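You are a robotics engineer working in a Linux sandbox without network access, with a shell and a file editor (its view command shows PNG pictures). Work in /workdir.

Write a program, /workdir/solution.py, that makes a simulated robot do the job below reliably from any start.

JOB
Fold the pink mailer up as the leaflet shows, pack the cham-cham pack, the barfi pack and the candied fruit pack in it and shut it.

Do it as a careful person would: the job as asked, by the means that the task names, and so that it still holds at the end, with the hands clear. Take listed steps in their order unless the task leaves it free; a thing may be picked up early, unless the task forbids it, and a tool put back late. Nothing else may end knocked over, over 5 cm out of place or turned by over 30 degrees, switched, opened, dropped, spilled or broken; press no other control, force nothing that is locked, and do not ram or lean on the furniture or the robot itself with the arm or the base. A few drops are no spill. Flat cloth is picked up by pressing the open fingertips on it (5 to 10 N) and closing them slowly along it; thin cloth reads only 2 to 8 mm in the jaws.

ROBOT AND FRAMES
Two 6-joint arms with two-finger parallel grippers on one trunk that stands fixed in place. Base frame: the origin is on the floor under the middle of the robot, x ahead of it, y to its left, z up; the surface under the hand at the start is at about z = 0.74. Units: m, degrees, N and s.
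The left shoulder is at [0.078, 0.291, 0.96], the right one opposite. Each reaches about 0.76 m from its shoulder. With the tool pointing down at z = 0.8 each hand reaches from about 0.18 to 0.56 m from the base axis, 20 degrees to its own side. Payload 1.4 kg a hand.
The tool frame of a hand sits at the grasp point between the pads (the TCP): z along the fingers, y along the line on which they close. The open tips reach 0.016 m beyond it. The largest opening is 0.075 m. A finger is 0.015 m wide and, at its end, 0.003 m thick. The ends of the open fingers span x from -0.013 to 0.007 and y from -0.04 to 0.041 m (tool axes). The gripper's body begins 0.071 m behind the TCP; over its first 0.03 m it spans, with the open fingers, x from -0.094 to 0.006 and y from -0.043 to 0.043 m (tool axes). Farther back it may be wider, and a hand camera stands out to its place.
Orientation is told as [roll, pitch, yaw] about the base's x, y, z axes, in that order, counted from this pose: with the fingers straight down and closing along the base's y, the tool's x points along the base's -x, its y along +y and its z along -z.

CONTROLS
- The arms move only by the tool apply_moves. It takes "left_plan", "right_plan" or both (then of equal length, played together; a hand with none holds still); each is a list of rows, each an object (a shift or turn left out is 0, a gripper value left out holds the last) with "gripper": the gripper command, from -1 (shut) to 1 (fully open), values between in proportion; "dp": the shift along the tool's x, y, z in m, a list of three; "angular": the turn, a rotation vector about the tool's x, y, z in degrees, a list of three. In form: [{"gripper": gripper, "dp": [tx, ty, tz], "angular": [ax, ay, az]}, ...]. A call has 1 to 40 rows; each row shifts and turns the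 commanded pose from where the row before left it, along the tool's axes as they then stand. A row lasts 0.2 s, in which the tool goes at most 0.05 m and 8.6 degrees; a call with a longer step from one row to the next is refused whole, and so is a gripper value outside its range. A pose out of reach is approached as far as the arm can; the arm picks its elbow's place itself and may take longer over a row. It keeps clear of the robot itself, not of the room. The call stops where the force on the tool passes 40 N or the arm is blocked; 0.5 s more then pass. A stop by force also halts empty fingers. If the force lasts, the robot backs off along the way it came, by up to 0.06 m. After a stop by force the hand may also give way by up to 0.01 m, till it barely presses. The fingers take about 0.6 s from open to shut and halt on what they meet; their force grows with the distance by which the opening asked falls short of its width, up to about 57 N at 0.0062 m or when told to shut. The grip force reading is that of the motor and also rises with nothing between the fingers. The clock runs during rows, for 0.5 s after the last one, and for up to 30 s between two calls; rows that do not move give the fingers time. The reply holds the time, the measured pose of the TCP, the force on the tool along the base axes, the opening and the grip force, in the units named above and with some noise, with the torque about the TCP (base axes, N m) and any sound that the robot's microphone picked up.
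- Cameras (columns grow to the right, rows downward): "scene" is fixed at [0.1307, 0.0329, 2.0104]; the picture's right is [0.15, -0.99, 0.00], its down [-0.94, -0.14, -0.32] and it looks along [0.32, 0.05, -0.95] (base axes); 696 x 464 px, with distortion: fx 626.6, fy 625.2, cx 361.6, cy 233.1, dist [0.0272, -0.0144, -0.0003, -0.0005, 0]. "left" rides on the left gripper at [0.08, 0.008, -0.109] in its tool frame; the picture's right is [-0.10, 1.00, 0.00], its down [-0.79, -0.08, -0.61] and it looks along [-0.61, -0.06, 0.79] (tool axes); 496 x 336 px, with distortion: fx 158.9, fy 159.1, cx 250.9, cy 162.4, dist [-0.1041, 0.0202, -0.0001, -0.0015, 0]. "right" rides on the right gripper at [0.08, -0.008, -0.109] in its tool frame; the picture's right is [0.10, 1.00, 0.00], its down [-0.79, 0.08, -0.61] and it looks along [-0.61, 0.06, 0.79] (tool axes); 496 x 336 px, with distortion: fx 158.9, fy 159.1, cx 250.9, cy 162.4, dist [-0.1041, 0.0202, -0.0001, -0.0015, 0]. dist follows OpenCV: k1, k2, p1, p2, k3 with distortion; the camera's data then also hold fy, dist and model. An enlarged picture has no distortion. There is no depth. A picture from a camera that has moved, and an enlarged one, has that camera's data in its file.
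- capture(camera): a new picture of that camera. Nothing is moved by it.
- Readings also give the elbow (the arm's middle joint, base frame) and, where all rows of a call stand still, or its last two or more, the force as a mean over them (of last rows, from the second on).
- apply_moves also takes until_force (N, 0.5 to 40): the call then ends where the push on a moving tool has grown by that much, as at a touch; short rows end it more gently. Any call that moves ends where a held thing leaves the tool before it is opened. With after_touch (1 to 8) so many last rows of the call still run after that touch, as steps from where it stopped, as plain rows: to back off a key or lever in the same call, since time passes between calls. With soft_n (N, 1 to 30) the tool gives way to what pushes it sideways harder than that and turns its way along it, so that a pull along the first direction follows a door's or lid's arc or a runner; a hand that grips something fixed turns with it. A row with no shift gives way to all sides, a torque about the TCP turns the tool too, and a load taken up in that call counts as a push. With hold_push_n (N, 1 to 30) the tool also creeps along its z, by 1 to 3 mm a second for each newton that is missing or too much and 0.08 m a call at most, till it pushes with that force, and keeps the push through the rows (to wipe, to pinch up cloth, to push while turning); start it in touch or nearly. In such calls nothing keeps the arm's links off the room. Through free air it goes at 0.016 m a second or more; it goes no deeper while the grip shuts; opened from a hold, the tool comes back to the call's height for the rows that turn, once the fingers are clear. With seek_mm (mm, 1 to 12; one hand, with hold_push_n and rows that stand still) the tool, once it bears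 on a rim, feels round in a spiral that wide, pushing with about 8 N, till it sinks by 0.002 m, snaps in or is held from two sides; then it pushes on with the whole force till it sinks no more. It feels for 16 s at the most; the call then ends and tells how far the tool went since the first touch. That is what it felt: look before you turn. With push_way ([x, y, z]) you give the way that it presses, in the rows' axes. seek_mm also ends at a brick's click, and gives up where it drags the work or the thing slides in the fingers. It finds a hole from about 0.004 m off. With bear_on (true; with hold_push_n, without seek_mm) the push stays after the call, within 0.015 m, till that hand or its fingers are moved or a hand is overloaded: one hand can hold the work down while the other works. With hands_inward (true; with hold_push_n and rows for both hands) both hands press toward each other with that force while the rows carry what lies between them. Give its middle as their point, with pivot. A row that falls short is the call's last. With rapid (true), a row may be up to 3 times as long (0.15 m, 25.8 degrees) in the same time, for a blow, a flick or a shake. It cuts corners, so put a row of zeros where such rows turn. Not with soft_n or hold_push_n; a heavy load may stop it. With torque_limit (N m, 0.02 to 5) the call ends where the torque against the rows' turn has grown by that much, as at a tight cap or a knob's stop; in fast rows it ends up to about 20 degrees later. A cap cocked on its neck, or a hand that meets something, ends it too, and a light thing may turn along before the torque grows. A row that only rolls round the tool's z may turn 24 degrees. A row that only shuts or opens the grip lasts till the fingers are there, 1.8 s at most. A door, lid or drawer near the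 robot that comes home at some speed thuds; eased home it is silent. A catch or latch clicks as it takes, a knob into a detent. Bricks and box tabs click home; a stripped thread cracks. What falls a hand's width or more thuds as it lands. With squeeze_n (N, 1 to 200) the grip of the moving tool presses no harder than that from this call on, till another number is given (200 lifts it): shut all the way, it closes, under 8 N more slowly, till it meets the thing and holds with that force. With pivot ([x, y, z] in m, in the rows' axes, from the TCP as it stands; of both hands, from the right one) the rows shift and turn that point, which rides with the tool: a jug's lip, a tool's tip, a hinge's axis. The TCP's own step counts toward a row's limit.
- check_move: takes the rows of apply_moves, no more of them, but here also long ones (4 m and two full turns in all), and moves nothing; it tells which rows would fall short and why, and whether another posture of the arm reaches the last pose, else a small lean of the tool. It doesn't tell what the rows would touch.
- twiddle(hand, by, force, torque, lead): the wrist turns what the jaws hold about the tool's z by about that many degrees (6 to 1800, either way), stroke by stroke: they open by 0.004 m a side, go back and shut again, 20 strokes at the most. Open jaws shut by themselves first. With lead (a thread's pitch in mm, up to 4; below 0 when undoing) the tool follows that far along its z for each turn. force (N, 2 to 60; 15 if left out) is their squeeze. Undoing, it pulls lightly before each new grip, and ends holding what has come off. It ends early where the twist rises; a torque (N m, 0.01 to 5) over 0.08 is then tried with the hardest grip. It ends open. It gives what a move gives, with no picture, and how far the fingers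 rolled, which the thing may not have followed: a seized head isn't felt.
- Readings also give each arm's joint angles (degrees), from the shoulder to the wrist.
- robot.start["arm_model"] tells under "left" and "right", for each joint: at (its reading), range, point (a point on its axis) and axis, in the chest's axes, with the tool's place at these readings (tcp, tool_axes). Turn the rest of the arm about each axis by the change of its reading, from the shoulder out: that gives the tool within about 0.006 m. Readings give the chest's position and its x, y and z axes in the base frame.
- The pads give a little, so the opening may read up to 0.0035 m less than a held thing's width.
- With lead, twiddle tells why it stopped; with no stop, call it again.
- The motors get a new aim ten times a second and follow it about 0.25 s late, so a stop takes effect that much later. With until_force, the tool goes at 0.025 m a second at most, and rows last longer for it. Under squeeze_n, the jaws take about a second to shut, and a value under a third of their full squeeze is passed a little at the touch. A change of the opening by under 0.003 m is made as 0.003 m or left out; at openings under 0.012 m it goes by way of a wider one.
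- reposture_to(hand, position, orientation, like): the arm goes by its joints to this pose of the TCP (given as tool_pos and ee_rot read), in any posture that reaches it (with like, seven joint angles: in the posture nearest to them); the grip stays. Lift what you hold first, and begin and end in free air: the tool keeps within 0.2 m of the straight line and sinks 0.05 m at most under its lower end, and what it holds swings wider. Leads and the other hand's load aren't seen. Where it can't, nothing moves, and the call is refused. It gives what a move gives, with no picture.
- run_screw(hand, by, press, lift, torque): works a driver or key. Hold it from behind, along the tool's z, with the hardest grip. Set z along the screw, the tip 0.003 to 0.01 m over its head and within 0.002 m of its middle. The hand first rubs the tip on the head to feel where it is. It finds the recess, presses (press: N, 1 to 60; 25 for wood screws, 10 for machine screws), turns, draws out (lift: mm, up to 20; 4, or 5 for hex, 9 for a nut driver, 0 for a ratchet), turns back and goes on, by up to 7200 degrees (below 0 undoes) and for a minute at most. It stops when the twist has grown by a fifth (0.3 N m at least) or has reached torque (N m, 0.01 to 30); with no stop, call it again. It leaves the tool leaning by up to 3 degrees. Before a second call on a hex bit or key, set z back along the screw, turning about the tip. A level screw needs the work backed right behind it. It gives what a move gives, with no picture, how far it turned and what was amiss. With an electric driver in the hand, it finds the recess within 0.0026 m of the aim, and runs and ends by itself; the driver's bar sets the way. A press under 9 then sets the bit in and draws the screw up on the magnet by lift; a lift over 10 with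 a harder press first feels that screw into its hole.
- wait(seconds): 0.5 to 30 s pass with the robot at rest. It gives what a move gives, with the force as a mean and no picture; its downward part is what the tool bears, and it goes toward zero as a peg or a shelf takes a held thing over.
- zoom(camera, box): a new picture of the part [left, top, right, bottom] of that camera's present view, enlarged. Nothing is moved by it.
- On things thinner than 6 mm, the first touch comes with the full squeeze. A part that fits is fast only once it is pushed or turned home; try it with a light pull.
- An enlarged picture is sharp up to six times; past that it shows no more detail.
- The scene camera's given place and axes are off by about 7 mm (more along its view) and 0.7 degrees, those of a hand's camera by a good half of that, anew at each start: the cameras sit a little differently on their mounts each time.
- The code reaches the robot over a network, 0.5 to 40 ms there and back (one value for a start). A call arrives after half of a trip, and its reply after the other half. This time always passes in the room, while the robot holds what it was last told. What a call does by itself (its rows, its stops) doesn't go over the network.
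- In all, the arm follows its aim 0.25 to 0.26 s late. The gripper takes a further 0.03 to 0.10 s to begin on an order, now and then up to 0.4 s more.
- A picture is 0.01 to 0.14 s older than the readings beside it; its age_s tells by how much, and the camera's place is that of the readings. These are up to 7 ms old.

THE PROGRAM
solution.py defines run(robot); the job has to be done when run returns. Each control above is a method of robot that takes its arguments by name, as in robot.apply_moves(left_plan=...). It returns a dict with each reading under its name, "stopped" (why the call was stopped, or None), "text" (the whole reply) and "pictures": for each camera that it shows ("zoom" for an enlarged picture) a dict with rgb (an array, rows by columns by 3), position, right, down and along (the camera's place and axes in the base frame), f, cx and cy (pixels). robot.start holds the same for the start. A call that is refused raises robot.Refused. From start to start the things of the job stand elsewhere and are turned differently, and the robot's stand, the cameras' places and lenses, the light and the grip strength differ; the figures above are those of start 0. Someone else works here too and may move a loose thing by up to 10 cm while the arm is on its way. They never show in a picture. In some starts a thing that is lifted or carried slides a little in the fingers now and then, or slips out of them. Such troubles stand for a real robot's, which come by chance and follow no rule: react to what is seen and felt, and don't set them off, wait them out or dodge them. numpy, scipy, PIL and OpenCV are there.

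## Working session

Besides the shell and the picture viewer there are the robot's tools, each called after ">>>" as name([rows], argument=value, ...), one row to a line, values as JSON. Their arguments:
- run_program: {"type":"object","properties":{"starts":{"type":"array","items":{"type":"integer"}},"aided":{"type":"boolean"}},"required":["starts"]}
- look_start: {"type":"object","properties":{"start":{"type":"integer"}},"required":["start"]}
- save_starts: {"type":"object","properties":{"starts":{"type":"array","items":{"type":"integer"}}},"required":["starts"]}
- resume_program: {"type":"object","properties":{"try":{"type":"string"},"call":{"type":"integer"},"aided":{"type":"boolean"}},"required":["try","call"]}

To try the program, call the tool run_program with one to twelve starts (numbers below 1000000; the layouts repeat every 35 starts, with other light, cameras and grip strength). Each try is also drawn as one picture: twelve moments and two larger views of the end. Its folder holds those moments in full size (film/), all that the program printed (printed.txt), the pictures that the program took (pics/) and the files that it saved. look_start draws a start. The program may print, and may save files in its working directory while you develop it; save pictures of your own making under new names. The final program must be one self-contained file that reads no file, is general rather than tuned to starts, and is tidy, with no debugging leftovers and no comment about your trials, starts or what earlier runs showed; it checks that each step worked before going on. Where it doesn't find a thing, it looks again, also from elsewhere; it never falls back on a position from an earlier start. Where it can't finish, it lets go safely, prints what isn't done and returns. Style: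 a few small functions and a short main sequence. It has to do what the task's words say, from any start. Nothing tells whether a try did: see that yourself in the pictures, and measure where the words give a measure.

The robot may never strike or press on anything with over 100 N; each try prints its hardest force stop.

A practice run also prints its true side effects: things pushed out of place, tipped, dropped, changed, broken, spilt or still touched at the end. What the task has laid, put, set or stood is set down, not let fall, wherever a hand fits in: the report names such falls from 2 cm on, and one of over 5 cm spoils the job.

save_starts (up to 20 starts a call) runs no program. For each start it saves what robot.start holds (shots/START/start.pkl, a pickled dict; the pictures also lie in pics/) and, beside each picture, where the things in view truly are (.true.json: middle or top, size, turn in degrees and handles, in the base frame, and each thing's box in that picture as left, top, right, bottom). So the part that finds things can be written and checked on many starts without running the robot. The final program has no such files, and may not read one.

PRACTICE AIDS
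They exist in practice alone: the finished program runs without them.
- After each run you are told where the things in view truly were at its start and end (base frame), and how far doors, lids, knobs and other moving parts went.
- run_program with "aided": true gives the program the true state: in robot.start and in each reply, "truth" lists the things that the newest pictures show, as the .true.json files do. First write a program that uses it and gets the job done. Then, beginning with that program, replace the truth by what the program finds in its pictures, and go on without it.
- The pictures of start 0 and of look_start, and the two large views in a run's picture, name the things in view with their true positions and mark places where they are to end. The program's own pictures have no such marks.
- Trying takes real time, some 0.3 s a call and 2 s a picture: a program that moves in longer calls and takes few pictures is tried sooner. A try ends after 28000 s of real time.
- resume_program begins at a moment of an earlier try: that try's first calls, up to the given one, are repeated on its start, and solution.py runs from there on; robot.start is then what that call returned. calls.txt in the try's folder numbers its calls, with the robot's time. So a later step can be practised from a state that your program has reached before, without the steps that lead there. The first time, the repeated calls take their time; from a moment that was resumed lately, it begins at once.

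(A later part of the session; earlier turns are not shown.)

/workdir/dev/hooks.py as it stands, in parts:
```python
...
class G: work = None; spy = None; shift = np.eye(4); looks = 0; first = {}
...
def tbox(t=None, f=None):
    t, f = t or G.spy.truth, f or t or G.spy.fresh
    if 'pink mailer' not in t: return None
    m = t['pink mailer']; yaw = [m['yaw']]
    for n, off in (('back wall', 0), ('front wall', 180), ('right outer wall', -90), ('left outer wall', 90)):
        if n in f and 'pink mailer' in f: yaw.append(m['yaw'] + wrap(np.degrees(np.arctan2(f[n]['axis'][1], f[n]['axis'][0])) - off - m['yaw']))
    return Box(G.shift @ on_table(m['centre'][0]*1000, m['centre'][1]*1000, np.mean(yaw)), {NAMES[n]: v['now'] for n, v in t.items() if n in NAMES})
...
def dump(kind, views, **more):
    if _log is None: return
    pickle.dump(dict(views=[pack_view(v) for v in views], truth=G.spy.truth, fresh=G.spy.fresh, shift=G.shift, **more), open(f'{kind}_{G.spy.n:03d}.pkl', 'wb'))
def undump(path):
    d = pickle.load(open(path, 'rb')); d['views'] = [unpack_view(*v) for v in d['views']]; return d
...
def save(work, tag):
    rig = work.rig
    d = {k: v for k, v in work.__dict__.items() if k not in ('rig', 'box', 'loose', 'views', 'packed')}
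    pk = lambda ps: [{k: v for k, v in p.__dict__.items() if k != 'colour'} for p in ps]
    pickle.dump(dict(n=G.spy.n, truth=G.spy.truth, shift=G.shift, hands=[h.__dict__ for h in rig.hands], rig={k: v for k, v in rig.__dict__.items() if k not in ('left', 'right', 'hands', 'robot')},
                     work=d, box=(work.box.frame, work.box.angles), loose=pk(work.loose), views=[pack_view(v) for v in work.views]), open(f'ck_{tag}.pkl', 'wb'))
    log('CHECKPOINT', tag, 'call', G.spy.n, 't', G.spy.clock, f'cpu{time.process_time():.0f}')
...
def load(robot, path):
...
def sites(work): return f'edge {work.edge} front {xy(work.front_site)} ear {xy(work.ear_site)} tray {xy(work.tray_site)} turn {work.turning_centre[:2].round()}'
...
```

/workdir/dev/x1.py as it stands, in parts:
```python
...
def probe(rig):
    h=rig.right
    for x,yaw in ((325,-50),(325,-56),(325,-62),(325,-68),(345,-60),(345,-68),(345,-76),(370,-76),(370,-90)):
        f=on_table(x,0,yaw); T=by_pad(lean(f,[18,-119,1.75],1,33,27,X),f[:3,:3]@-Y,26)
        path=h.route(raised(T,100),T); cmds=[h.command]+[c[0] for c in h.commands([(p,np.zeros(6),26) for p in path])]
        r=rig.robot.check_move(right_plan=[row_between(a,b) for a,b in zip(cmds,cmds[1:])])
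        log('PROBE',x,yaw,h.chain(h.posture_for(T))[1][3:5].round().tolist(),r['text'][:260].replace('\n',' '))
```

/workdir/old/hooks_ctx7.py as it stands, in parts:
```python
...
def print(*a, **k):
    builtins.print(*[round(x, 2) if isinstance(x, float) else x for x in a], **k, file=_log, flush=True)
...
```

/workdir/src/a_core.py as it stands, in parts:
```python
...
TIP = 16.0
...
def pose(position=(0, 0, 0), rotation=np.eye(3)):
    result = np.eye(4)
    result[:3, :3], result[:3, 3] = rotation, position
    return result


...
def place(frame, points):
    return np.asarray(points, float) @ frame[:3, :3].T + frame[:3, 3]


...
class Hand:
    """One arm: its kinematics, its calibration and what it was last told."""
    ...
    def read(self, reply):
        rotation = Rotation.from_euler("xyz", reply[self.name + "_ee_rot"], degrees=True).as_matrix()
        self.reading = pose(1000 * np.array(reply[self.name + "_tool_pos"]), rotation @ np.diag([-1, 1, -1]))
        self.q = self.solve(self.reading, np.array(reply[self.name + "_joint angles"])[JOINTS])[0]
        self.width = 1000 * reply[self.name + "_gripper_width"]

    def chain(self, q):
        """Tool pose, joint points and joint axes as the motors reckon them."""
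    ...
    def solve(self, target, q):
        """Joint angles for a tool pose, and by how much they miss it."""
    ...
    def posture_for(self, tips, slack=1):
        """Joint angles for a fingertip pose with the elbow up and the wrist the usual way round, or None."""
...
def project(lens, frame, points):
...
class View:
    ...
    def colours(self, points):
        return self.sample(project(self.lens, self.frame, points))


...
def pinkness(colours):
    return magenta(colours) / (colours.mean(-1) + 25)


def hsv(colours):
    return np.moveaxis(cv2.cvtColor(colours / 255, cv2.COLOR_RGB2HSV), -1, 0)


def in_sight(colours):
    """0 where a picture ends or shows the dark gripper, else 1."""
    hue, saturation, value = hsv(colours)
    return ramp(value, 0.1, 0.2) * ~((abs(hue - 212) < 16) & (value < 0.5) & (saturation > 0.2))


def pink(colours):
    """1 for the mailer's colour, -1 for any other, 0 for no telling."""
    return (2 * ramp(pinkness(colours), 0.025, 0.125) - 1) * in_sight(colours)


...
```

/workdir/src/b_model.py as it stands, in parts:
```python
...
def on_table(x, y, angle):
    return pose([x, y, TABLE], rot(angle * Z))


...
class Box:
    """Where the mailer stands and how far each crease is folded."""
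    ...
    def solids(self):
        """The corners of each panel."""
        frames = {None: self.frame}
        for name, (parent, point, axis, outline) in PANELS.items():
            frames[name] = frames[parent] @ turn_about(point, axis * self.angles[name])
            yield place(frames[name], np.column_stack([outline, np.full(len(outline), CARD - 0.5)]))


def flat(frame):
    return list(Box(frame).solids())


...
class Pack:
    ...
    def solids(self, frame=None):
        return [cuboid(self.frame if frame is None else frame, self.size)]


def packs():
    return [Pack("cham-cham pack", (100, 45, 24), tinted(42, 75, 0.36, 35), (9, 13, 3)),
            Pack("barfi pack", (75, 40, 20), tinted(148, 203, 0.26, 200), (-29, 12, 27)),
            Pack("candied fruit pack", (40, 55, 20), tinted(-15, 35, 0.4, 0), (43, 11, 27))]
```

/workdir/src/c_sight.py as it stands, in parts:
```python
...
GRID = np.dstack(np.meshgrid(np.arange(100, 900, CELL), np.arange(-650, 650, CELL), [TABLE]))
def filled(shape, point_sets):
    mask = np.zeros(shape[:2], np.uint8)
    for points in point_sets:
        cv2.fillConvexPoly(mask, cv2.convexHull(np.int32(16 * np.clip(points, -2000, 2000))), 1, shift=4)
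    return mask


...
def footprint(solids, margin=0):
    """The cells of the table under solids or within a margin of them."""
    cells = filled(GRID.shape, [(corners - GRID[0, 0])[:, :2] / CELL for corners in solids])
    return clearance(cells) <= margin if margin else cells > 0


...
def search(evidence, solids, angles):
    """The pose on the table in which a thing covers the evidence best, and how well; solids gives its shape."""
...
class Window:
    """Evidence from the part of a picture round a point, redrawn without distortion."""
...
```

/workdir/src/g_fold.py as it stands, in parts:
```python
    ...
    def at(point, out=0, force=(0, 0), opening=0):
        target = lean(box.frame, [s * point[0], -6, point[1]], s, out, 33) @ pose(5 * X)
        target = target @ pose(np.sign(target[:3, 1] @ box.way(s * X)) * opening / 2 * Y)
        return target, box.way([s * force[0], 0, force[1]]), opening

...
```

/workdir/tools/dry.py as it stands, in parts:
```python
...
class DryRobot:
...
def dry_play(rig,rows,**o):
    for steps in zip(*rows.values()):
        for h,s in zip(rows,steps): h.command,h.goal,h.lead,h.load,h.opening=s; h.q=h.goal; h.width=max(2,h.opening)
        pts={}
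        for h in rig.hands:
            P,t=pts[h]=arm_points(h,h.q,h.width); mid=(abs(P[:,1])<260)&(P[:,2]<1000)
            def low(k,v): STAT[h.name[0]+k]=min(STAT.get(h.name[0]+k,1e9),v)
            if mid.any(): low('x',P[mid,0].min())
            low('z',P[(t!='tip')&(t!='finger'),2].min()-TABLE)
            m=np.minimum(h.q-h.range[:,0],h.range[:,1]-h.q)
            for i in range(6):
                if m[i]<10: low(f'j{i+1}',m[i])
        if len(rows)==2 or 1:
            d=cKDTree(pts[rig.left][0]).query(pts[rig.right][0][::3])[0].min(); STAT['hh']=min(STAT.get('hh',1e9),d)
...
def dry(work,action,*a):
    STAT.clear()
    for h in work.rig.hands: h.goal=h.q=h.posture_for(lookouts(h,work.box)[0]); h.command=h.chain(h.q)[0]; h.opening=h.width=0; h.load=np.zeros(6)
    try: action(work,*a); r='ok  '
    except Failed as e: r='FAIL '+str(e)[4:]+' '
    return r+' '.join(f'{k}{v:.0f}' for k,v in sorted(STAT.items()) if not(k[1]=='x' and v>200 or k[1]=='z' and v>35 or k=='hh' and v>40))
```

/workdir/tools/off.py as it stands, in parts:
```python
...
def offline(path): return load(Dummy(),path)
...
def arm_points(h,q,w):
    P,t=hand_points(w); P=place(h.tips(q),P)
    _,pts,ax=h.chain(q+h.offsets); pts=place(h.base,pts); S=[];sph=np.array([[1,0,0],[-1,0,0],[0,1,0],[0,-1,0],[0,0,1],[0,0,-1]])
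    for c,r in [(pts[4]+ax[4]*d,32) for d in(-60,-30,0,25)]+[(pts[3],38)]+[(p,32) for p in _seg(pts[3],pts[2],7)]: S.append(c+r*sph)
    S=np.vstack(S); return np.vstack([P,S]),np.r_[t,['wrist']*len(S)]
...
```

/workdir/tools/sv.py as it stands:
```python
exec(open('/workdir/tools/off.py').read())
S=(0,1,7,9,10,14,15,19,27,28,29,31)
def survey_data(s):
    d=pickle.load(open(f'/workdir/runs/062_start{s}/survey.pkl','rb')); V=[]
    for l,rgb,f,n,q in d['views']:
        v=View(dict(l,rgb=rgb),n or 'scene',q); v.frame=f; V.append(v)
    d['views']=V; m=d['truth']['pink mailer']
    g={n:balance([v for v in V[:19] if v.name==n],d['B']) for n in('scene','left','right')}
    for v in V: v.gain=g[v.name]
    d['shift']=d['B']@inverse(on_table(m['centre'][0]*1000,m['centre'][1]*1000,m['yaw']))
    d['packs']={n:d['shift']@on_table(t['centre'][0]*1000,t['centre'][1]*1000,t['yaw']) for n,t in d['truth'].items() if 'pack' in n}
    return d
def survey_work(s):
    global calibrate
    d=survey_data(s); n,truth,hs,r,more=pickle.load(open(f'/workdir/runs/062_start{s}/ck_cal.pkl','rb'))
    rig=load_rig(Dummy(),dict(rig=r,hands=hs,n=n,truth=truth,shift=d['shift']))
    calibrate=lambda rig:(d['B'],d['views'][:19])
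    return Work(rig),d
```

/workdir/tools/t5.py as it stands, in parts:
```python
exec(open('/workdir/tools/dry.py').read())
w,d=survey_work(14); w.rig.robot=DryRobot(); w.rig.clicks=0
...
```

```bash
cd /workdir; cut -c1-250 runs/066_start7/log.txt | head -50
```

```text
vert camin 60 745 no route
vert camin 0 745 8 right hand would fall short: row 24, 28, 32, 33, 34, 35, 36, 37, 38 (row 24: the arm would meet the robot's body; short by 0.006 m and 0.0 degrees; no clear posture reaches the last pose from here)
vert camin -60 745 8 right hand would fall short: row 31, 32, 33, 34, 35, 36, 37, 38 (row 31: the arm would meet the robot's body; short by 0.008 m and 0.0 degrees; no clear posture reaches the last pose from here)
vert camin -120 745 8 right hand would fall short: row 31, 32, 33, 34, 35, 36, 37, 38 (row 31: the arm would meet the robot's body; short by 0.009 m and 0.0 degrees; no clear posture reaches the last pose from here)
vert camin -180 745 8 right hand would fall short: row 30, 31, 32, 33, 34, 35, 36, 37, 38 (row 30: the arm would meet the robot's body; short by 0.012 m and 0.0 degrees; no clear posture reaches the last pose from here)
vert camin -240 745 8 right hand would fall short: row 28, 29, 30, 31, 32, 33, 34, 35, 36, 37, 38 (row 28: the arm would meet the robot's body; short by 0.004 m and 0.0 degrees; no clear posture reaches the last pose from here)
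vert camL 60 745 no route
vert camL 0 745 no route
vert camL -60 745 8 right hand would fall short: row 10, 11, 12, 13, 14, 15, 16, 17, 18, 19, 20, 21, 22, 23, 24, 25, 26, 27, 28, 29, 30, 31, 32, 33, 34, 35, 36, 37, 38 (row 10: joint 6 at its end (1 is at the shoulder); short by 0.013 m and 0.0 degre
vert camL -120 745 8 right hand would fall short: row 20, 21, 22, 23, 24, 25, 26, 27, 28, 29, 30, 31, 32, 33, 34, 35, 36, 37, 38 (row 20: joint 6 at its end (1 is at the shoulder); short by 0.013 m and 0.0 degrees; no clear posture reaches the last p
vert camL -180 745 8 right hand would fall short: row 26, 27, 28, 29, 30, 31, 32, 33, 34, 35, 36, 37, 38 (row 26: the arm would meet the robot's body; short by 0.006 m and 0.0 degrees; no clear posture reaches the last pose from here)
vert camL -240 745 8 right hand would fall short: row 26, 27, 28, 29, 30, 31, 32, 33, 34, 35, 36, 37, 38 (row 26: the arm would meet the robot's body; short by 0.006 m and 0.0 degrees; no clear posture reaches the last pose from here)
vert camR 60 745 no route
vert camR 0 745 8 right hand would fall short: row 26, 27, 28, 29, 30, 31, 32, 33, 34, 35, 36, 37, 38 (row 26: the arm would meet the robot's body; short by 0.008 m and 0.0 degrees; no clear posture reaches the last pose from here)
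vert camR -60 745 8 right hand would fall short: row 26, 27, 28, 29, 30, 31, 32, 33, 34, 35, 36, 37, 38 (row 26: the arm would meet the robot's body; short by 0.008 m and 0.0 degrees; no clear posture reaches the last pose from here)
vert camR -120 745 8 right hand would fall short: row 26, 27, 28, 29, 30, 31, 32, 33, 34, 35, 36, 37, 38 (row 26: the arm would meet the robot's body; short by 0.005 m and 0.0 degrees; no clear posture reaches the last pose from here)
vert camR -180 745 8 right hand would fall short: row 26, 27, 28, 29, 30, 31, 32, 33, 34, 35, 36, 37, 38 (row 26: the arm would meet the robot's body; short by 0.005 m and 0.0 degrees; no clear posture reaches the last pose from here)
vert camR -240 745 8 right hand would fall short: row 26, 27, 28, 29, 30, 31, 32, 33, 34, 35, 36, 37, 38 (row 26: the arm would meet the robot's body; short by 0.005 m and 0.0 degrees; no clear posture reaches the last pose from here)
back30 camin 60 745 8 right hand would fall short: row 18, 19, 20, 21, 22, 23, 24, 25, 26, 27, 28, 29, 30, 31, 32, 33, 34, 35, 36, 37, 38 (row 18: the arm would meet the robot's body; short by 0.005 m and 0.0 degrees; no clear posture reaches the las
back30 camin 0 745 8 right hand would fall short: row 18, 19, 20, 21, 22, 23, 24, 25, 26, 27, 28, 29, 30, 31, 32, 33, 34, 35, 36, 37, 38 (row 18: the arm would meet the robot's body; short by 0.005 m and 0.0 degrees; no clear posture reaches the last
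back30 camin -60 745 8 right hand would fall short: row 18, 19, 20, 21, 22, 23, 24, 25, 26, 27, 28, 29, 30, 31, 32, 33, 34, 35, 36, 37, 38 (row 18: the arm would meet the robot's body; short by 0.005 m and 0.0 degrees; no clear posture reaches the la
back30 camin -120 745 8 right hand would fall short: row 18, 19, 20, 21, 22, 23, 24, 25, 26, 27, 28, 29, 30, 31, 32, 33, 34, 35, 36, 37, 38 (row 18: the arm would meet the robot's body; short by 0.003 m and 0.0 degrees; no clear posture reaches the l
back30 camin -180 745 8 right hand would fall short: row 18, 19, 20, 21, 22, 23, 24, 25, 26, 27, 28, 29, 30, 31, 32, 33, 34, 35, 36, 37, 38 (row 18: the arm would meet the robot's body; short by 0.003 m and 0.0 degrees; no clear posture reaches the l
back30 camin -240 745 8 right hand would fall short: row 18, 19, 20, 21, 22, 23, 24, 25, 26, 27, 28, 29, 30, 31, 32, 33, 34, 35, 36, 37, 38 (row 18: the arm would meet the robot's body; short by 0.003 m and 0.0 degrees; no clear posture reaches the l
back30 camR 60 745 8 right hand would fall short: row 23, 24, 25, 26, 27, 28, 29, 30, 31, 32, 33, 34, 35, 36, 37, 38 (row 23: the arm would meet the robot's body; short by 0.009 m and 0.0 degrees; no clear posture reaches the last pose from here)
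back30 camR 0 745 8 right hand would fall short: row 23, 24, 25, 26, 27, 28, 29, 30, 31, 32, 33, 34, 35, 36, 37, 38 (row 23: the arm would meet the robot's body; short by 0.009 m and 0.0 degrees; no clear posture reaches the last pose from here)
back30 camR -60 745 8 right hand would fall short: row 23, 24, 25, 26, 27, 28, 29, 30, 31, 32, 33, 34, 35, 36, 37, 38 (row 23: the arm would meet the robot's body; short by 0.007 m and 0.0 degrees; no clear posture reaches the last pose from here)
back30 camR -120 745 8 right hand would fall short: row 23, 24, 25, 26, 27, 28, 29, 30, 31, 32, 33, 34, 35, 36, 37, 38 (row 23: the arm would meet the robot's body; short by 0.006 m and 0.0 degrees; no clear posture reaches the last pose from here)
back30 camR -180 745 8 right hand would fall short: row 23, 24, 25, 26, 27, 28, 29, 30, 31, 32, 33, 34, 35, 36, 37, 38 (row 23: the arm would meet the robot's body; short by 0.003 m and 0.0 degrees; no clear posture reaches the last pose from here)
back30 camR -240 745 8 right hand would fall short: row 23, 24, 25, 26, 27, 28, 29, 30, 31, 32, 33, 34, 35, 36, 37, 38 (row 23: the arm would meet the robot's body; short by 0.003 m and 0.0 degrees; no clear posture reaches the last pose from here)
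back30 camL 60 745 no route
back30 camL 0 745 no route
back30 camL -60 745 8 right hand would fall short: row 10, 11, 12, 13, 14, 15, 16, 17, 18, 19, 20, 21, 22, 23, 24, 25, 26, 27, 28, 29, 30, 31, 32, 33, 34, 35, 36, 37, 38 (row 10: joint 6 at its end (1 is at the shoulder); short by 0.013 m and 1.0 deg
back30 camL -120 745 8 right hand would fall short: row 15, 16, 17, 18, 19, 20, 21, 22, 23, 24, 25, 26, 27, 28, 29, 30, 31, 32, 33, 34, 35, 36, 37, 38 (row 15: joint 6 at its end (1 is at the shoulder); short by 0.013 m and 0.0 degrees; no clear post
back30 camL -180 745 8 right hand would fall short: row 23, 24, 25, 26, 27, 28, 29, 30, 31, 32, 33, 34, 35, 36, 37, 38 (row 23: joint 3, 6 at its end (1 is at the shoulder); short by 0.013 m and 0.0 degrees; no clear posture reaches the last pose fro
back30 camL -240 745 8 right hand would fall short: row 21, 22, 23, 24, 25, 26, 27, 28, 29, 30, 31, 32, 33, 34, 35, 36, 37, 38 (row 21: joint 3 at its end (1 is at the shoulder); short by 0.007 m and 0.0 degrees; no clear posture reaches the last pos
back45 camR 60 745 8 right hand would fall short: row 18, 19, 20, 21, 22, 23, 24, 25, 26, 27, 28, 29, 30, 31, 32, 33, 34, 35, 36, 37, 38 (row 18: the arm would meet the robot's body; short by 0.003 m and 0.0 degrees; no clear posture reaches the last
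back45 camR 0 745 8 right hand would fall short: row 19, 20, 21, 22, 23, 24, 25, 26, 27, 28, 29, 30, 31, 32, 33, 34, 35, 36, 37, 38 (row 19: the arm would meet the robot's body; short by 0.013 m and 0.0 degrees; no clear posture reaches the last pose
back45 camR -60 745 8 right hand would fall short: row 19, 20, 21, 22, 23, 24, 25, 26, 27, 28, 29, 30, 31, 32, 33, 34, 35, 36, 37, 38 (row 19: the arm would meet the robot's body; short by 0.01 m and 0.0 degrees; no clear posture reaches the last pos
back45 camR -120 745 8 right hand would fall short: row 19, 20, 21, 22, 23, 24, 25, 26, 27, 28, 29, 30, 31, 32, 33, 34, 35, 36, 37, 38 (row 19: the arm would meet the robot's body; short by 0.01 m and 0.0 degrees; no clear posture reaches the last po
back45 camR -180 745 8 right hand would fall short: row 19, 20, 21, 22, 23, 24, 25, 26, 27, 28, 29, 30, 31, 32, 33, 34, 35, 36, 37, 38 (row 19: the arm would meet the robot's body; short by 0.006 m and 0.0 degrees; no clear posture reaches the last p
back45 camR -240 745 8 right hand would fall short: row 19, 20, 21, 22, 23, 24, 25, 26, 27, 28, 29, 30, 31, 32, 33, 34, 35, 36, 37, 38 (row 19: the arm would meet the robot's body; short by 0.006 m and 0.0 degrees; no clear posture reaches the last p
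back45 camin 60 745 8 right hand would fall short: row 19, 20, 21, 22, 23, 24, 25, 26, 27, 28, 29, 30, 31, 32, 33, 34, 35, 36, 37, 38 (row 19: the arm would meet the robot's body; short by 0.006 m and 0.0 degrees; no clear posture reaches the last po
back45 camin 0 745 8 right hand would fall short: row 19, 20, 21, 22, 23, 24, 25, 26, 27, 28, 29, 30, 31, 32, 33, 34, 35, 36, 37, 38 (row 19: the arm would meet the robot's body; short by 0.008 m and 0.0 degrees; no clear posture reaches the last pos
back45 camin -60 745 8 right hand would fall short: row 19, 20, 21, 22, 23, 24, 25, 26, 27, 28, 29, 30, 31, 32, 33, 34, 35, 36, 37, 38 (row 19: the arm would meet the robot's body; short by 0.009 m and 0.0 degrees; no clear posture reaches the last p
back45 camin -120 745 8 right hand would fall short: row 19, 20, 21, 22, 23, 24, 25, 26, 27, 28, 29, 30, 31, 32, 33, 34, 35, 36, 37, 38 (row 19: the arm would meet the robot's body; short by 0.009 m and 0.0 degrees; no clear posture reaches the last 
back45 camin -180 745 8 right hand would fall short: row 18, 19, 20, 21, 22, 23, 24, 25, 26, 27, 28, 29, 30, 31, 32, 33, 34, 35, 36, 37, 38 (row 18: the arm would meet the robot's body; short by 0.009 m and 0.0 degrees; no clear posture reaches the l
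back45 camin -240 745 8 right hand would fall short: row 18, 19, 20, 21, 22, 23, 24, 25, 26, 27, 28, 29, 30, 31, 32, 33, 34, 35, 36, 37, 38 (row 18: the arm would meet the robot's body; short by 0.011 m and 0.0 degrees; no clear posture reaches the l
```

```bash
cd /workdir; cat > tools/p1.py <<'EOF'
exec(open('/workdir/tools/off.py').read())
out,hd=pickle.load(open('/workdir/runs/066_start7/probe.pkl','rb'))
h=Hand.__new__(Hand); h.__dict__.update(hd)
for name,y,z,n0,cmds,t in out:
    m=re.search(r"row (\d+): the arm would meet the robot's body; short by ([\d.]+)",t)
    if not m or y not in (0,-120,-240): continue
    T=pose(1000*float(m[2])*X)@cmds[int(m[1])]
    q=h.posture_for(T@pose(TIP*Z),10)
    if q is None: continue
    P,tag=arm_points(h,q,75); pts=h.chain(q)[1]
    low=P[:,2]<1000
    s=' '.join(f'{k}{P[low&(tag==k),0].min():.0f}' for k in ('tip','carriage','body','motor','camera','wrist') if (low&(tag==k)).any())
    print(f'{name:13}',y,'tip',place(T,TIP*Z).round(),'j4',pts[3].round(),'j5',pts[4].round(),s)
EOF
python3 tools/p1.py
```

```text
vert camin    0 tip [249.   2. 737.] j4 [296.   3. 992.] j5 [320.  33. 918.] tip243 carriage243 body244 motor266 camera149 wrist258
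vert camin    -120 tip [ 171. -122.  738.] j4 [ 218. -122.  994.] j5 [244. -93. 920.] tip164 carriage165 body165 motor187 camera71 wrist180
vert camin    -240 tip [ 201. -241.  739.] j4 [ 249. -242.  995.] j5 [ 286. -231.  920.] tip195 carriage196 body196 motor218 camera101 wrist211
vert camL     -240 tip [ 228. -241.  740.] j4 [ 230. -286.  996.] j5 [ 269. -283.  922.] tip186 carriage154 body186 motor200 camera210 wrist192
vert camR     0 tip [227.   1. 736.] j4 [230.  46. 992.] j5 [247.  81. 918.] tip186 carriage154 body185 motor200 camera210 wrist192
vert camR     -120 tip [ 227. -122.  738.] j4 [230. -78. 994.] j5 [254. -47. 920.] tip185 carriage154 body186 motor200 camera209 wrist192
vert camR     -240 tip [ 227. -241.  739.] j4 [ 230. -198.  996.] j5 [ 263. -178.  921.] tip185 carriage154 body186 motor200 camera208 wrist192
back30 camin  0 tip [322.  -1. 738.] j4 [257. -17. 988.] j5 [291.  32. 930.] tip311 carriage277 body266 motor243 camera159 wrist219
back30 camin  -120 tip [ 322. -125.  740.] j4 [ 248. -141.  988.] j5 [298. -99. 935.] tip311 carriage278 body266 motor243 camera159 wrist210
back30 camin  -240 tip [ 321. -244.  740.] j4 [ 235. -251.  986.] j5 [ 303. -233.  940.] tip310 carriage277 body265 motor243 camera158 wrist197
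back30 camR   0 tip [267.  -1. 739.] j4 [171.  33. 969.] j5 [187.  82. 902.] tip224 carriage163 body178 motor149 camera175 wrist133
back30 camR   -120 tip [ 264. -121.  741.] j4 [165. -91. 970.] j5 [190. -41. 907.] tip221 carriage160 body176 motor147 camera172 wrist127
back30 camR   -240 tip [ 262. -244.  742.] j4 [ 151. -217.  968.] j5 [ 198. -173.  914.] tip219 carriage159 body174 motor145 camera169 wrist113
back45 camR   0 tip [321.   2. 742.] j4 [182.  23. 940.] j5 [204.  81. 883.] tip283 carriage213 body218 motor169 camera201 wrist142
back45 camR   -120 tip [ 320. -117.  744.] j4 [ 174. -102.  938.] j5 [208. -42. 890.] tip282 carriage213 body218 motor168 camera200 wrist136
back45 camR   -240 tip [ 318. -242.  745.] j4 [ 153. -225.  931.] j5 [ 213. -177.  897.] tip280 carriage211 body216 motor167 camera197 wrist115
back45 camin  0 tip [313.  -1. 739.] j4 [202. -26. 967.] j5 [232.  33. 915.] tip300 carriage253 body237 motor193 camera135 wrist164
back45 camin  -120 tip [ 314. -121.  741.] j4 [ 191. -149.  963.] j5 [239. -94. 922.] tip301 carriage255 body238 motor195 camera136 wrist153
back45 camin  -240 tip [ 329. -244.  741.] j4 [ 185. -258.  956.] j5 [ 260. -232.  929.] tip316 carriage269 body253 motor210 camera151 wrist147
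```

```bash
cd /workdir; python3 - <<'EOF'
s=open('tools/dry.py').read()
s=s.replace("""            if mid.any(): low('x',P[mid,0].min())
""","""            C,ct=arm_points(h,h.solve(h.command,h.q)[0]-h.offsets,h.width)
            low('T',min(C[(ct!='wrist')&(ct!='motor')&(C[:,2]<850),0].min(initial=900)-158,C[ct=='motor',0].min()-160))
""").replace("k[1]=='x' and v>200","k[1]=='T' and v>60")
open('tools/dry.py','w').write(s)
EOF
cat > tools/t7.py <<'EOF'
exec(open('/workdir/tools/dry.py').read())
w=offline('065_start7/ck_fold_front.pkl'); w.rig.robot=DryRobot(); w.rig.clicks=0
for x,y,yaw in ((325,0,-56),(375,0,-65),(375,0,-79),(405,0,-86),(350,0,-50),(360,0,-45),(360,40,-45),(370,40,-38),(370,80,-38),(385,60,-30)):
    f=on_table(x,y,yaw); ext=np.vstack(flat(f))[:,0].max()
    w.box=Box(f,{'front':0}); a=dry(w,pry_front); w.box=Box(f,{'front':9}); a2=dry(w,pry_front); w.box=Box(f,{'front':19}); b=dry(w,push_front)
    w.box=Box(f,{'front':84}); c=dry(w,carry,on_table(335,0,-90))
    print(x,y,yaw,f'ext{ext:.0f}','|',a,'|',a2,'|',b,'|',c)
EOF
python3 tools/t7.py
```

```text
325 0 -56 ext575 | ok  rT-28 | ok  rT-25 rj49 | ok  hh29 lT-16 rT-20 | ok  
375 0 -65 ext637 | ok  rT9 | ok  rT11 rj44 | ok  hh29 lT44 rT19 | ok  
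375 0 -79 ext643 | ok  rT6 | ok  rT6 | ok  hh29 rT10 | ok  
405 0 -86 ext670 | ok  rT35 | ok  rT34 | ok  hh29 rT32 | ok  
350 0 -50 ext589 | ok  rT1 | ok  rT5 rj41 | ok  hh29 lT2 rT14 | ok  
360 0 -45 ext588 | ok  rT17 | ok  rT23 rj47 | ok  hh29 lT7 rT33 rj610 | ok  
360 40 -45 ext588 | ok  rT18 rj47 | ok  rT23 rj41 | ok  hh29 lT7 rT33 | ok  
370 40 -38 ext584 | ok  lj410 rT39 rj42 | ok  lj410 rT45 rj46 | ok  hh29 lT13 rT58 rj64 | ok  lj410
370 80 -38 ext584 | ok  lj45 rT39 rj43 | ok  lj45 rT45 | ok  hh29 lT14 lj49 rT58 | ok  lj45
385 60 -30 ext591 | ok  lj47 rj40 rj66 | ok  lj47 rj47 rj62 | FAIL right hand cannot reach [343. -39. 840.]  | ok  lj47 rj69
```

```bash
cd /workdir; cat > tools/t8.py <<'EOF'
exec(open('/workdir/tools/sv.py').read())
from PIL import Image
ims=[]
for s in (7,9,1,15):
    w,d=survey_work(s)
    col=sum(v.colours(GRID)*in_sight(v.colours(GRID))[...,None] for v in d['views'][:19])/(sum(in_sight(v.colours(GRID)) for v in d['views'][:19])[...,None]+.01)
    im=np.uint8(np.clip(col,0,255)); im=cv2.resize(im,None,fx=2,fy=2)
    cs,_=cv2.findContours(cv2.resize(np.uint8(w.others),None,fx=2,fy=2,interpolation=0),cv2.RETR_LIST,cv2.CHAIN_APPROX_NONE); cv2.drawContours(im,cs,-1,(255,0,0),1)
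    for f,c in((w.front_site,(0,255,0)),(w.ear_site,(0,0,255))):
        cs,_=cv2.findContours(cv2.resize(np.uint8(footprint(flat(f))),None,fx=2,fy=2,interpolation=0),cv2.RETR_EXTERNAL,cv2.CHAIN_APPROX_NONE); cv2.drawContours(im,cs,-1,c,1)
    ims.append(np.ascontiguousarray(im.transpose(1,0,2)[::-1,::-1])); print(s,sites(w))
    for n,t in d['truth'].items():
        if 'leaf' in n or 'sheet' in n: print(n,t)
Image.fromarray(np.vstack([np.hstack(ims[:2]),np.hstack(ims[2:])])).save('/tmp/a.png')
EOF
python3 tools/t8.py
```

```text
7 edge 190.0 front [325 0 y-56] ear [330 0 y-90] tray [405 0 y-90] turn [357.  25.]
9 edge 175.0 front [360 0 y-69] ear [335 0 y-90] tray [405 0 y-90] turn [382.  16.]
1 edge 185.0 front [375 0 y-75] ear [375 0 y-90] tray [405 0 y-90] turn [413.  12.]
15 edge 185.0 front [350 0 y-65] ear [350 0 y-90] tray [405 0 y-90] turn [386.  19.]
```

View /tmp/a.png

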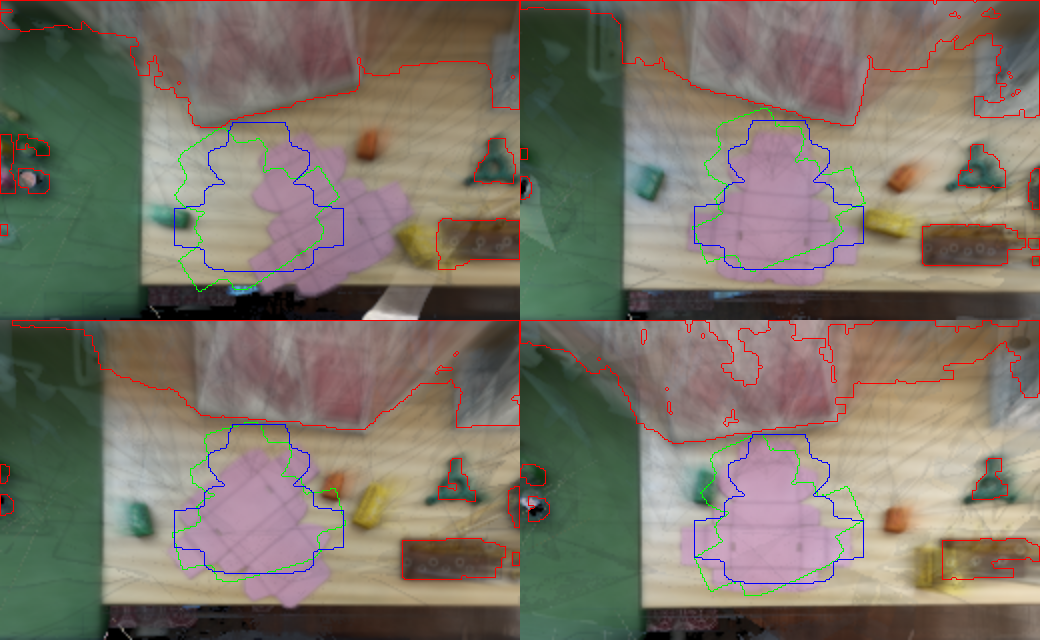

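```bash
cd /workdir; cat tools/lk.py; python3 - <<'EOF'
exec(open('/workdir/tools/off.py').read())
from PIL import Image
d=undump('runs/065_start19/look_087.pkl'); e=undump('runs/065_start1/pack_328.pkl')
ims=[]
for v in d['views'][:2]:
    c=v.image*np.float32(v.gain); ev=pink(c)
    ims.append(np.hstack([np.uint8(np.clip(c*1.3,0,255)),np.uint8(np.dstack([127+127*ev]*3))]))
v=e['views'][2]; c=v.image*np.float32(v.gain); ev=packs()[1].colour(c)
ims.append(np.hstack([np.uint8(np.clip(c,0,255)),np.uint8(np.dstack([127+127*ev]*3))]))
Image.fromarray(np.vstack(ims)).save('/tmp/a.png')
EOF
```

```text
# lk.py files...: views of looks with the fitted (green) and true (blue) mailer
exec(open('/workdir/tools/off.py').read())
import sys
def draw(im,v,solids,c):
    for p in solids:
        p=np.vstack([np.linspace(a,b,6) for a,b in zip(p,np.roll(p,-1,0))]); cv2.polylines(im,[np.int32(project(v.lens,v.frame,p)*16)],True,c,1,cv2.LINE_AA,4)
if __name__=='__main__':
    ims=[]
    for f in sys.argv[2:]:
        d=undump('/workdir/runs/'+f); G.shift=d['shift']; t=tbox(d['truth'],d['fresh'])
        for v in d['views']:
            im=v.rgb.copy()
            if sys.argv[1]=='fit': b,a=_fit0(d['views'],Box(d['frame'],d['angles']),d['names']); draw(im,v,b.solids(),(0,255,0))
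            if sys.argv[1]=='ev': im=np.uint8(np.dstack([127+127*pink(v.image*v.gain)]*3))
            ims.append(cv2.resize(im,(496,336)))
    while len(ims)%4 and len(ims)>2: ims.append(ims[0]*0)
    k=min(4,len(ims)); cv2.imwrite('/workdir/view/a.jpg',np.vstack([np.hstack(ims[i:i+k]) for i in range(0,len(ims),k)])[...,::-1])
```

View /tmp/a.png

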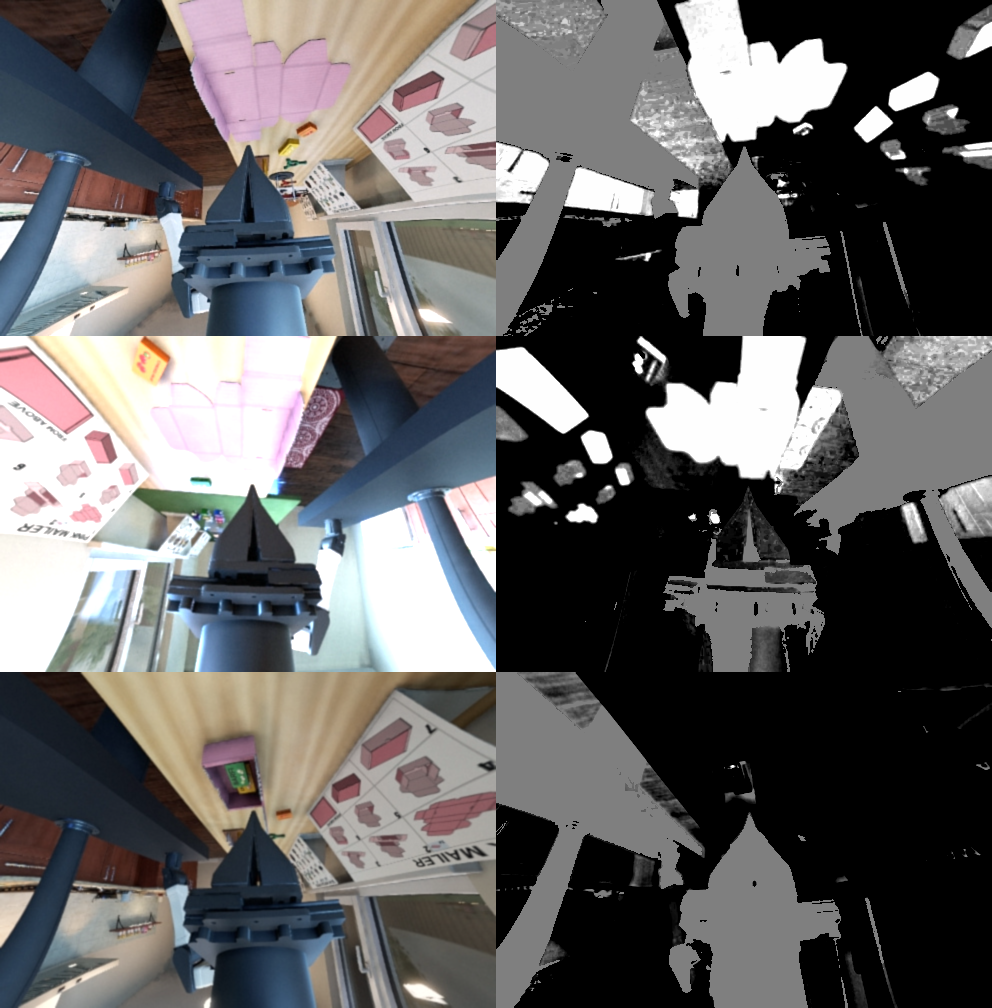

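```bash
cd /workdir; cat > tools/c1.py <<'EOF'
exec(open('/workdir/tools/off.py').read())
from PIL import Image
IN=[];OUT=[]
for f in sorted(glob.glob('/workdir/runs/06[345]_*/look_*.pkl')):
    d=undump(f); G.shift=d['shift']; t=tbox(d['truth'],d['fresh'])
    if t is None or 'pink mailer' not in d['fresh']: continue
    packed=any('pack' in n and np.linalg.norm(place(G.shift,np.array(p['centre'])*1000)-t.frame[:3,3])<80 for n,p in d['truth'].items())
    for v in d['views']:
        m=filled(v.image.shape,[project(v.lens,v.frame,np.vstack([np.linspace(a,b,4) for a,b in zip(p,np.roll(p,-1,0))])) for p in t.solids()])
        c=v.image*np.float32(v.gain); i=cv2.erode(m,np.ones((7,7)))>0; o=(cv2.dilate(m,np.ones((61,61)))>0)&(cv2.dilate(m,np.ones((13,13)))==0)
        if not packed: IN.append(c[i][::7])
        OUT.append(c[o][::7])
IN,OUT=np.vstack(IN),np.vstack(OUT); pickle.dump((IN,OUT),open('/tmp/col.pkl','wb')); print(len(IN),len(OUT))
def plot(fx,fy,rx,ry):
    im=np.zeros((330,330,3),np.uint8)
    for C,ch in((IN,0),(OUT,1)):
        H=np.histogram2d(fy(C),fx(C),110,[ry,rx])[0][::-1]; im[...,ch]=cv2.resize(np.clip(np.log1p(H)*40,0,255),(330,330),interpolation=0)
    for k in range(0,330,55): im[k,:,2]=200; im[:,k,2]=200
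    return im
m=lambda C:C.mean(1)+25
a=plot(lambda C:(C[:,0]-C[:,1])/m(C),lambda C:(C[:,2]-C[:,1])/m(C),(-.1,.5),(-.2,.4))
b=plot(lambda C:C.mean(1),lambda C:(C[:,2]-C[:,1])/m(C),(0,300),(-.2,.4))
c=plot(lambda C:C.mean(1),lambda C:pinkness(C),(0,300),(-.1,.5))
Image.fromarray(np.hstack([a,b,c])).save('/tmp/a.png')
EOF
python3 tools/c1.py
```

```text
490027 827619
```

View /tmp/a.png

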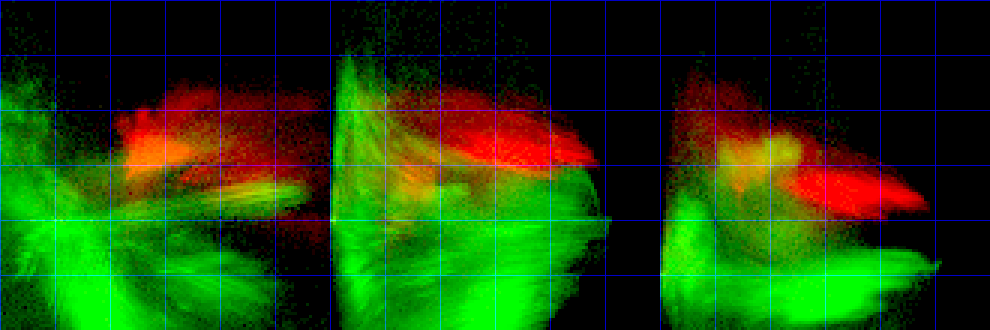

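```bash
cd /workdir; ls runs/065_start34/pack_* | tr '\n' ' '; python3 - <<'EOF'
exec(open('/workdir/tools/off.py').read())
from PIL import Image
rows=[]
fs=['runs/065_start1/pack_328.pkl']+sorted(glob.glob('runs/065_start34/pack_*.pkl'))[-1:]
for f in fs:
    d=undump(f); G.shift=d['shift']; t=tbox(d['truth'],d['fresh']); ims=[]
    for v in d['views']:
        w=Window(v,t.at([0,0,35]),115,lambda c:c,250); ims.append(np.uint8(np.clip(w.evidence*1.3,0,255)))
        for p in packs()[1:]:
            pts=t.at(np.dstack(np.meshgrid(np.linspace(-.4,.4,9)*p.size[0]+p.spot[0],np.linspace(-.4,.4,9)*p.size[1]+4,[47])))
            h=hsv(v.colours(pts)); print(f[9:16],v.name,p.name[:5],[np.percentile(x,[15,50,85]).round(2).tolist() for x in h*np.array([1,100,100])[:,None,None]].__repr__().replace('0000000',''))
    while len(ims)<4: ims.append(ims[0]*0)
    rows.append(np.hstack(ims))
Image.fromarray(np.vstack(rows)).save('/tmp/a.png')
EOF
```

```text
runs/065_start34/pack_038.pkl runs/065_start34/pack_046.pkl runs/065_start34/pack_215.pkl runs/065_start34/pack_228.pkl runs/065_start34/pack_232.pkl runs/065_start34/pack_234.pkl runs/065_start34/pack_247.pkl runs/065_start34/pack_249.pkl runs/065_start34/pack_251.pkl runs/065_start34/pack_264.pkl runs/065_start34/pack_266.pkl runs/065_start34/pack_276.pkl start1/ left barfi [[128.38, 141.56, 144.66], [28.14, 46.95, 52.96], [35.82, 44.18, 51.57]]
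start1/ left candi [[32.9, 324.01, 338.23], [53.85, 70.16, 81.27], [4.87, 13.25, 49.63]]
start1/ right barfi [[144.26, 166.58, 178.19], [26.92, 45.16, 49.82], [45.57, 53.03, 59.65]]
start1/ right candi [[32.39, 40.89, 42.77], [60.22, 71.81, 78.63], [34.31, 48.15, 58.97]]
start1/ left barfi [[108.53, 128.9, 133.72], [19.48, 37.22, 45.22], [35.83, 42.65, 53.2]]
start1/ left candi [[34.77, 320.19, 331.77], [42.15, 52.94, 69.11], [11.66, 17.45, 27.4]]
start1/ right barfi [[122.12, 142.46, 150.59], [27.67, 45.77, 50.73], [33.02, 39.83, 49.53]]
start1/ right candi [[35.79, 42.52, 338.29], [36.09, 58.37, 79.85], [31.36, 40.21, 54.63]]
start34 left barfi [[129.59, 138.84, 142.41], [34.51, 52.84, 57.03], [23.65, 39.46, 48.98]]
start34 left candi [[15.18, 19.44, 21.82], [65.47, 67.8, 71.87], [44.09, 61.18, 70.61]]
start34 right barfi [[156.45, 168.44, 174.29], [28.93, 48.05, 53.77], [30.68, 44.22, 55.75]]
start34 right candi [[14.14, 19.43, 20.94], [61.38, 69.63, 77.32], [54.34, 62.39, 70.63]]
```

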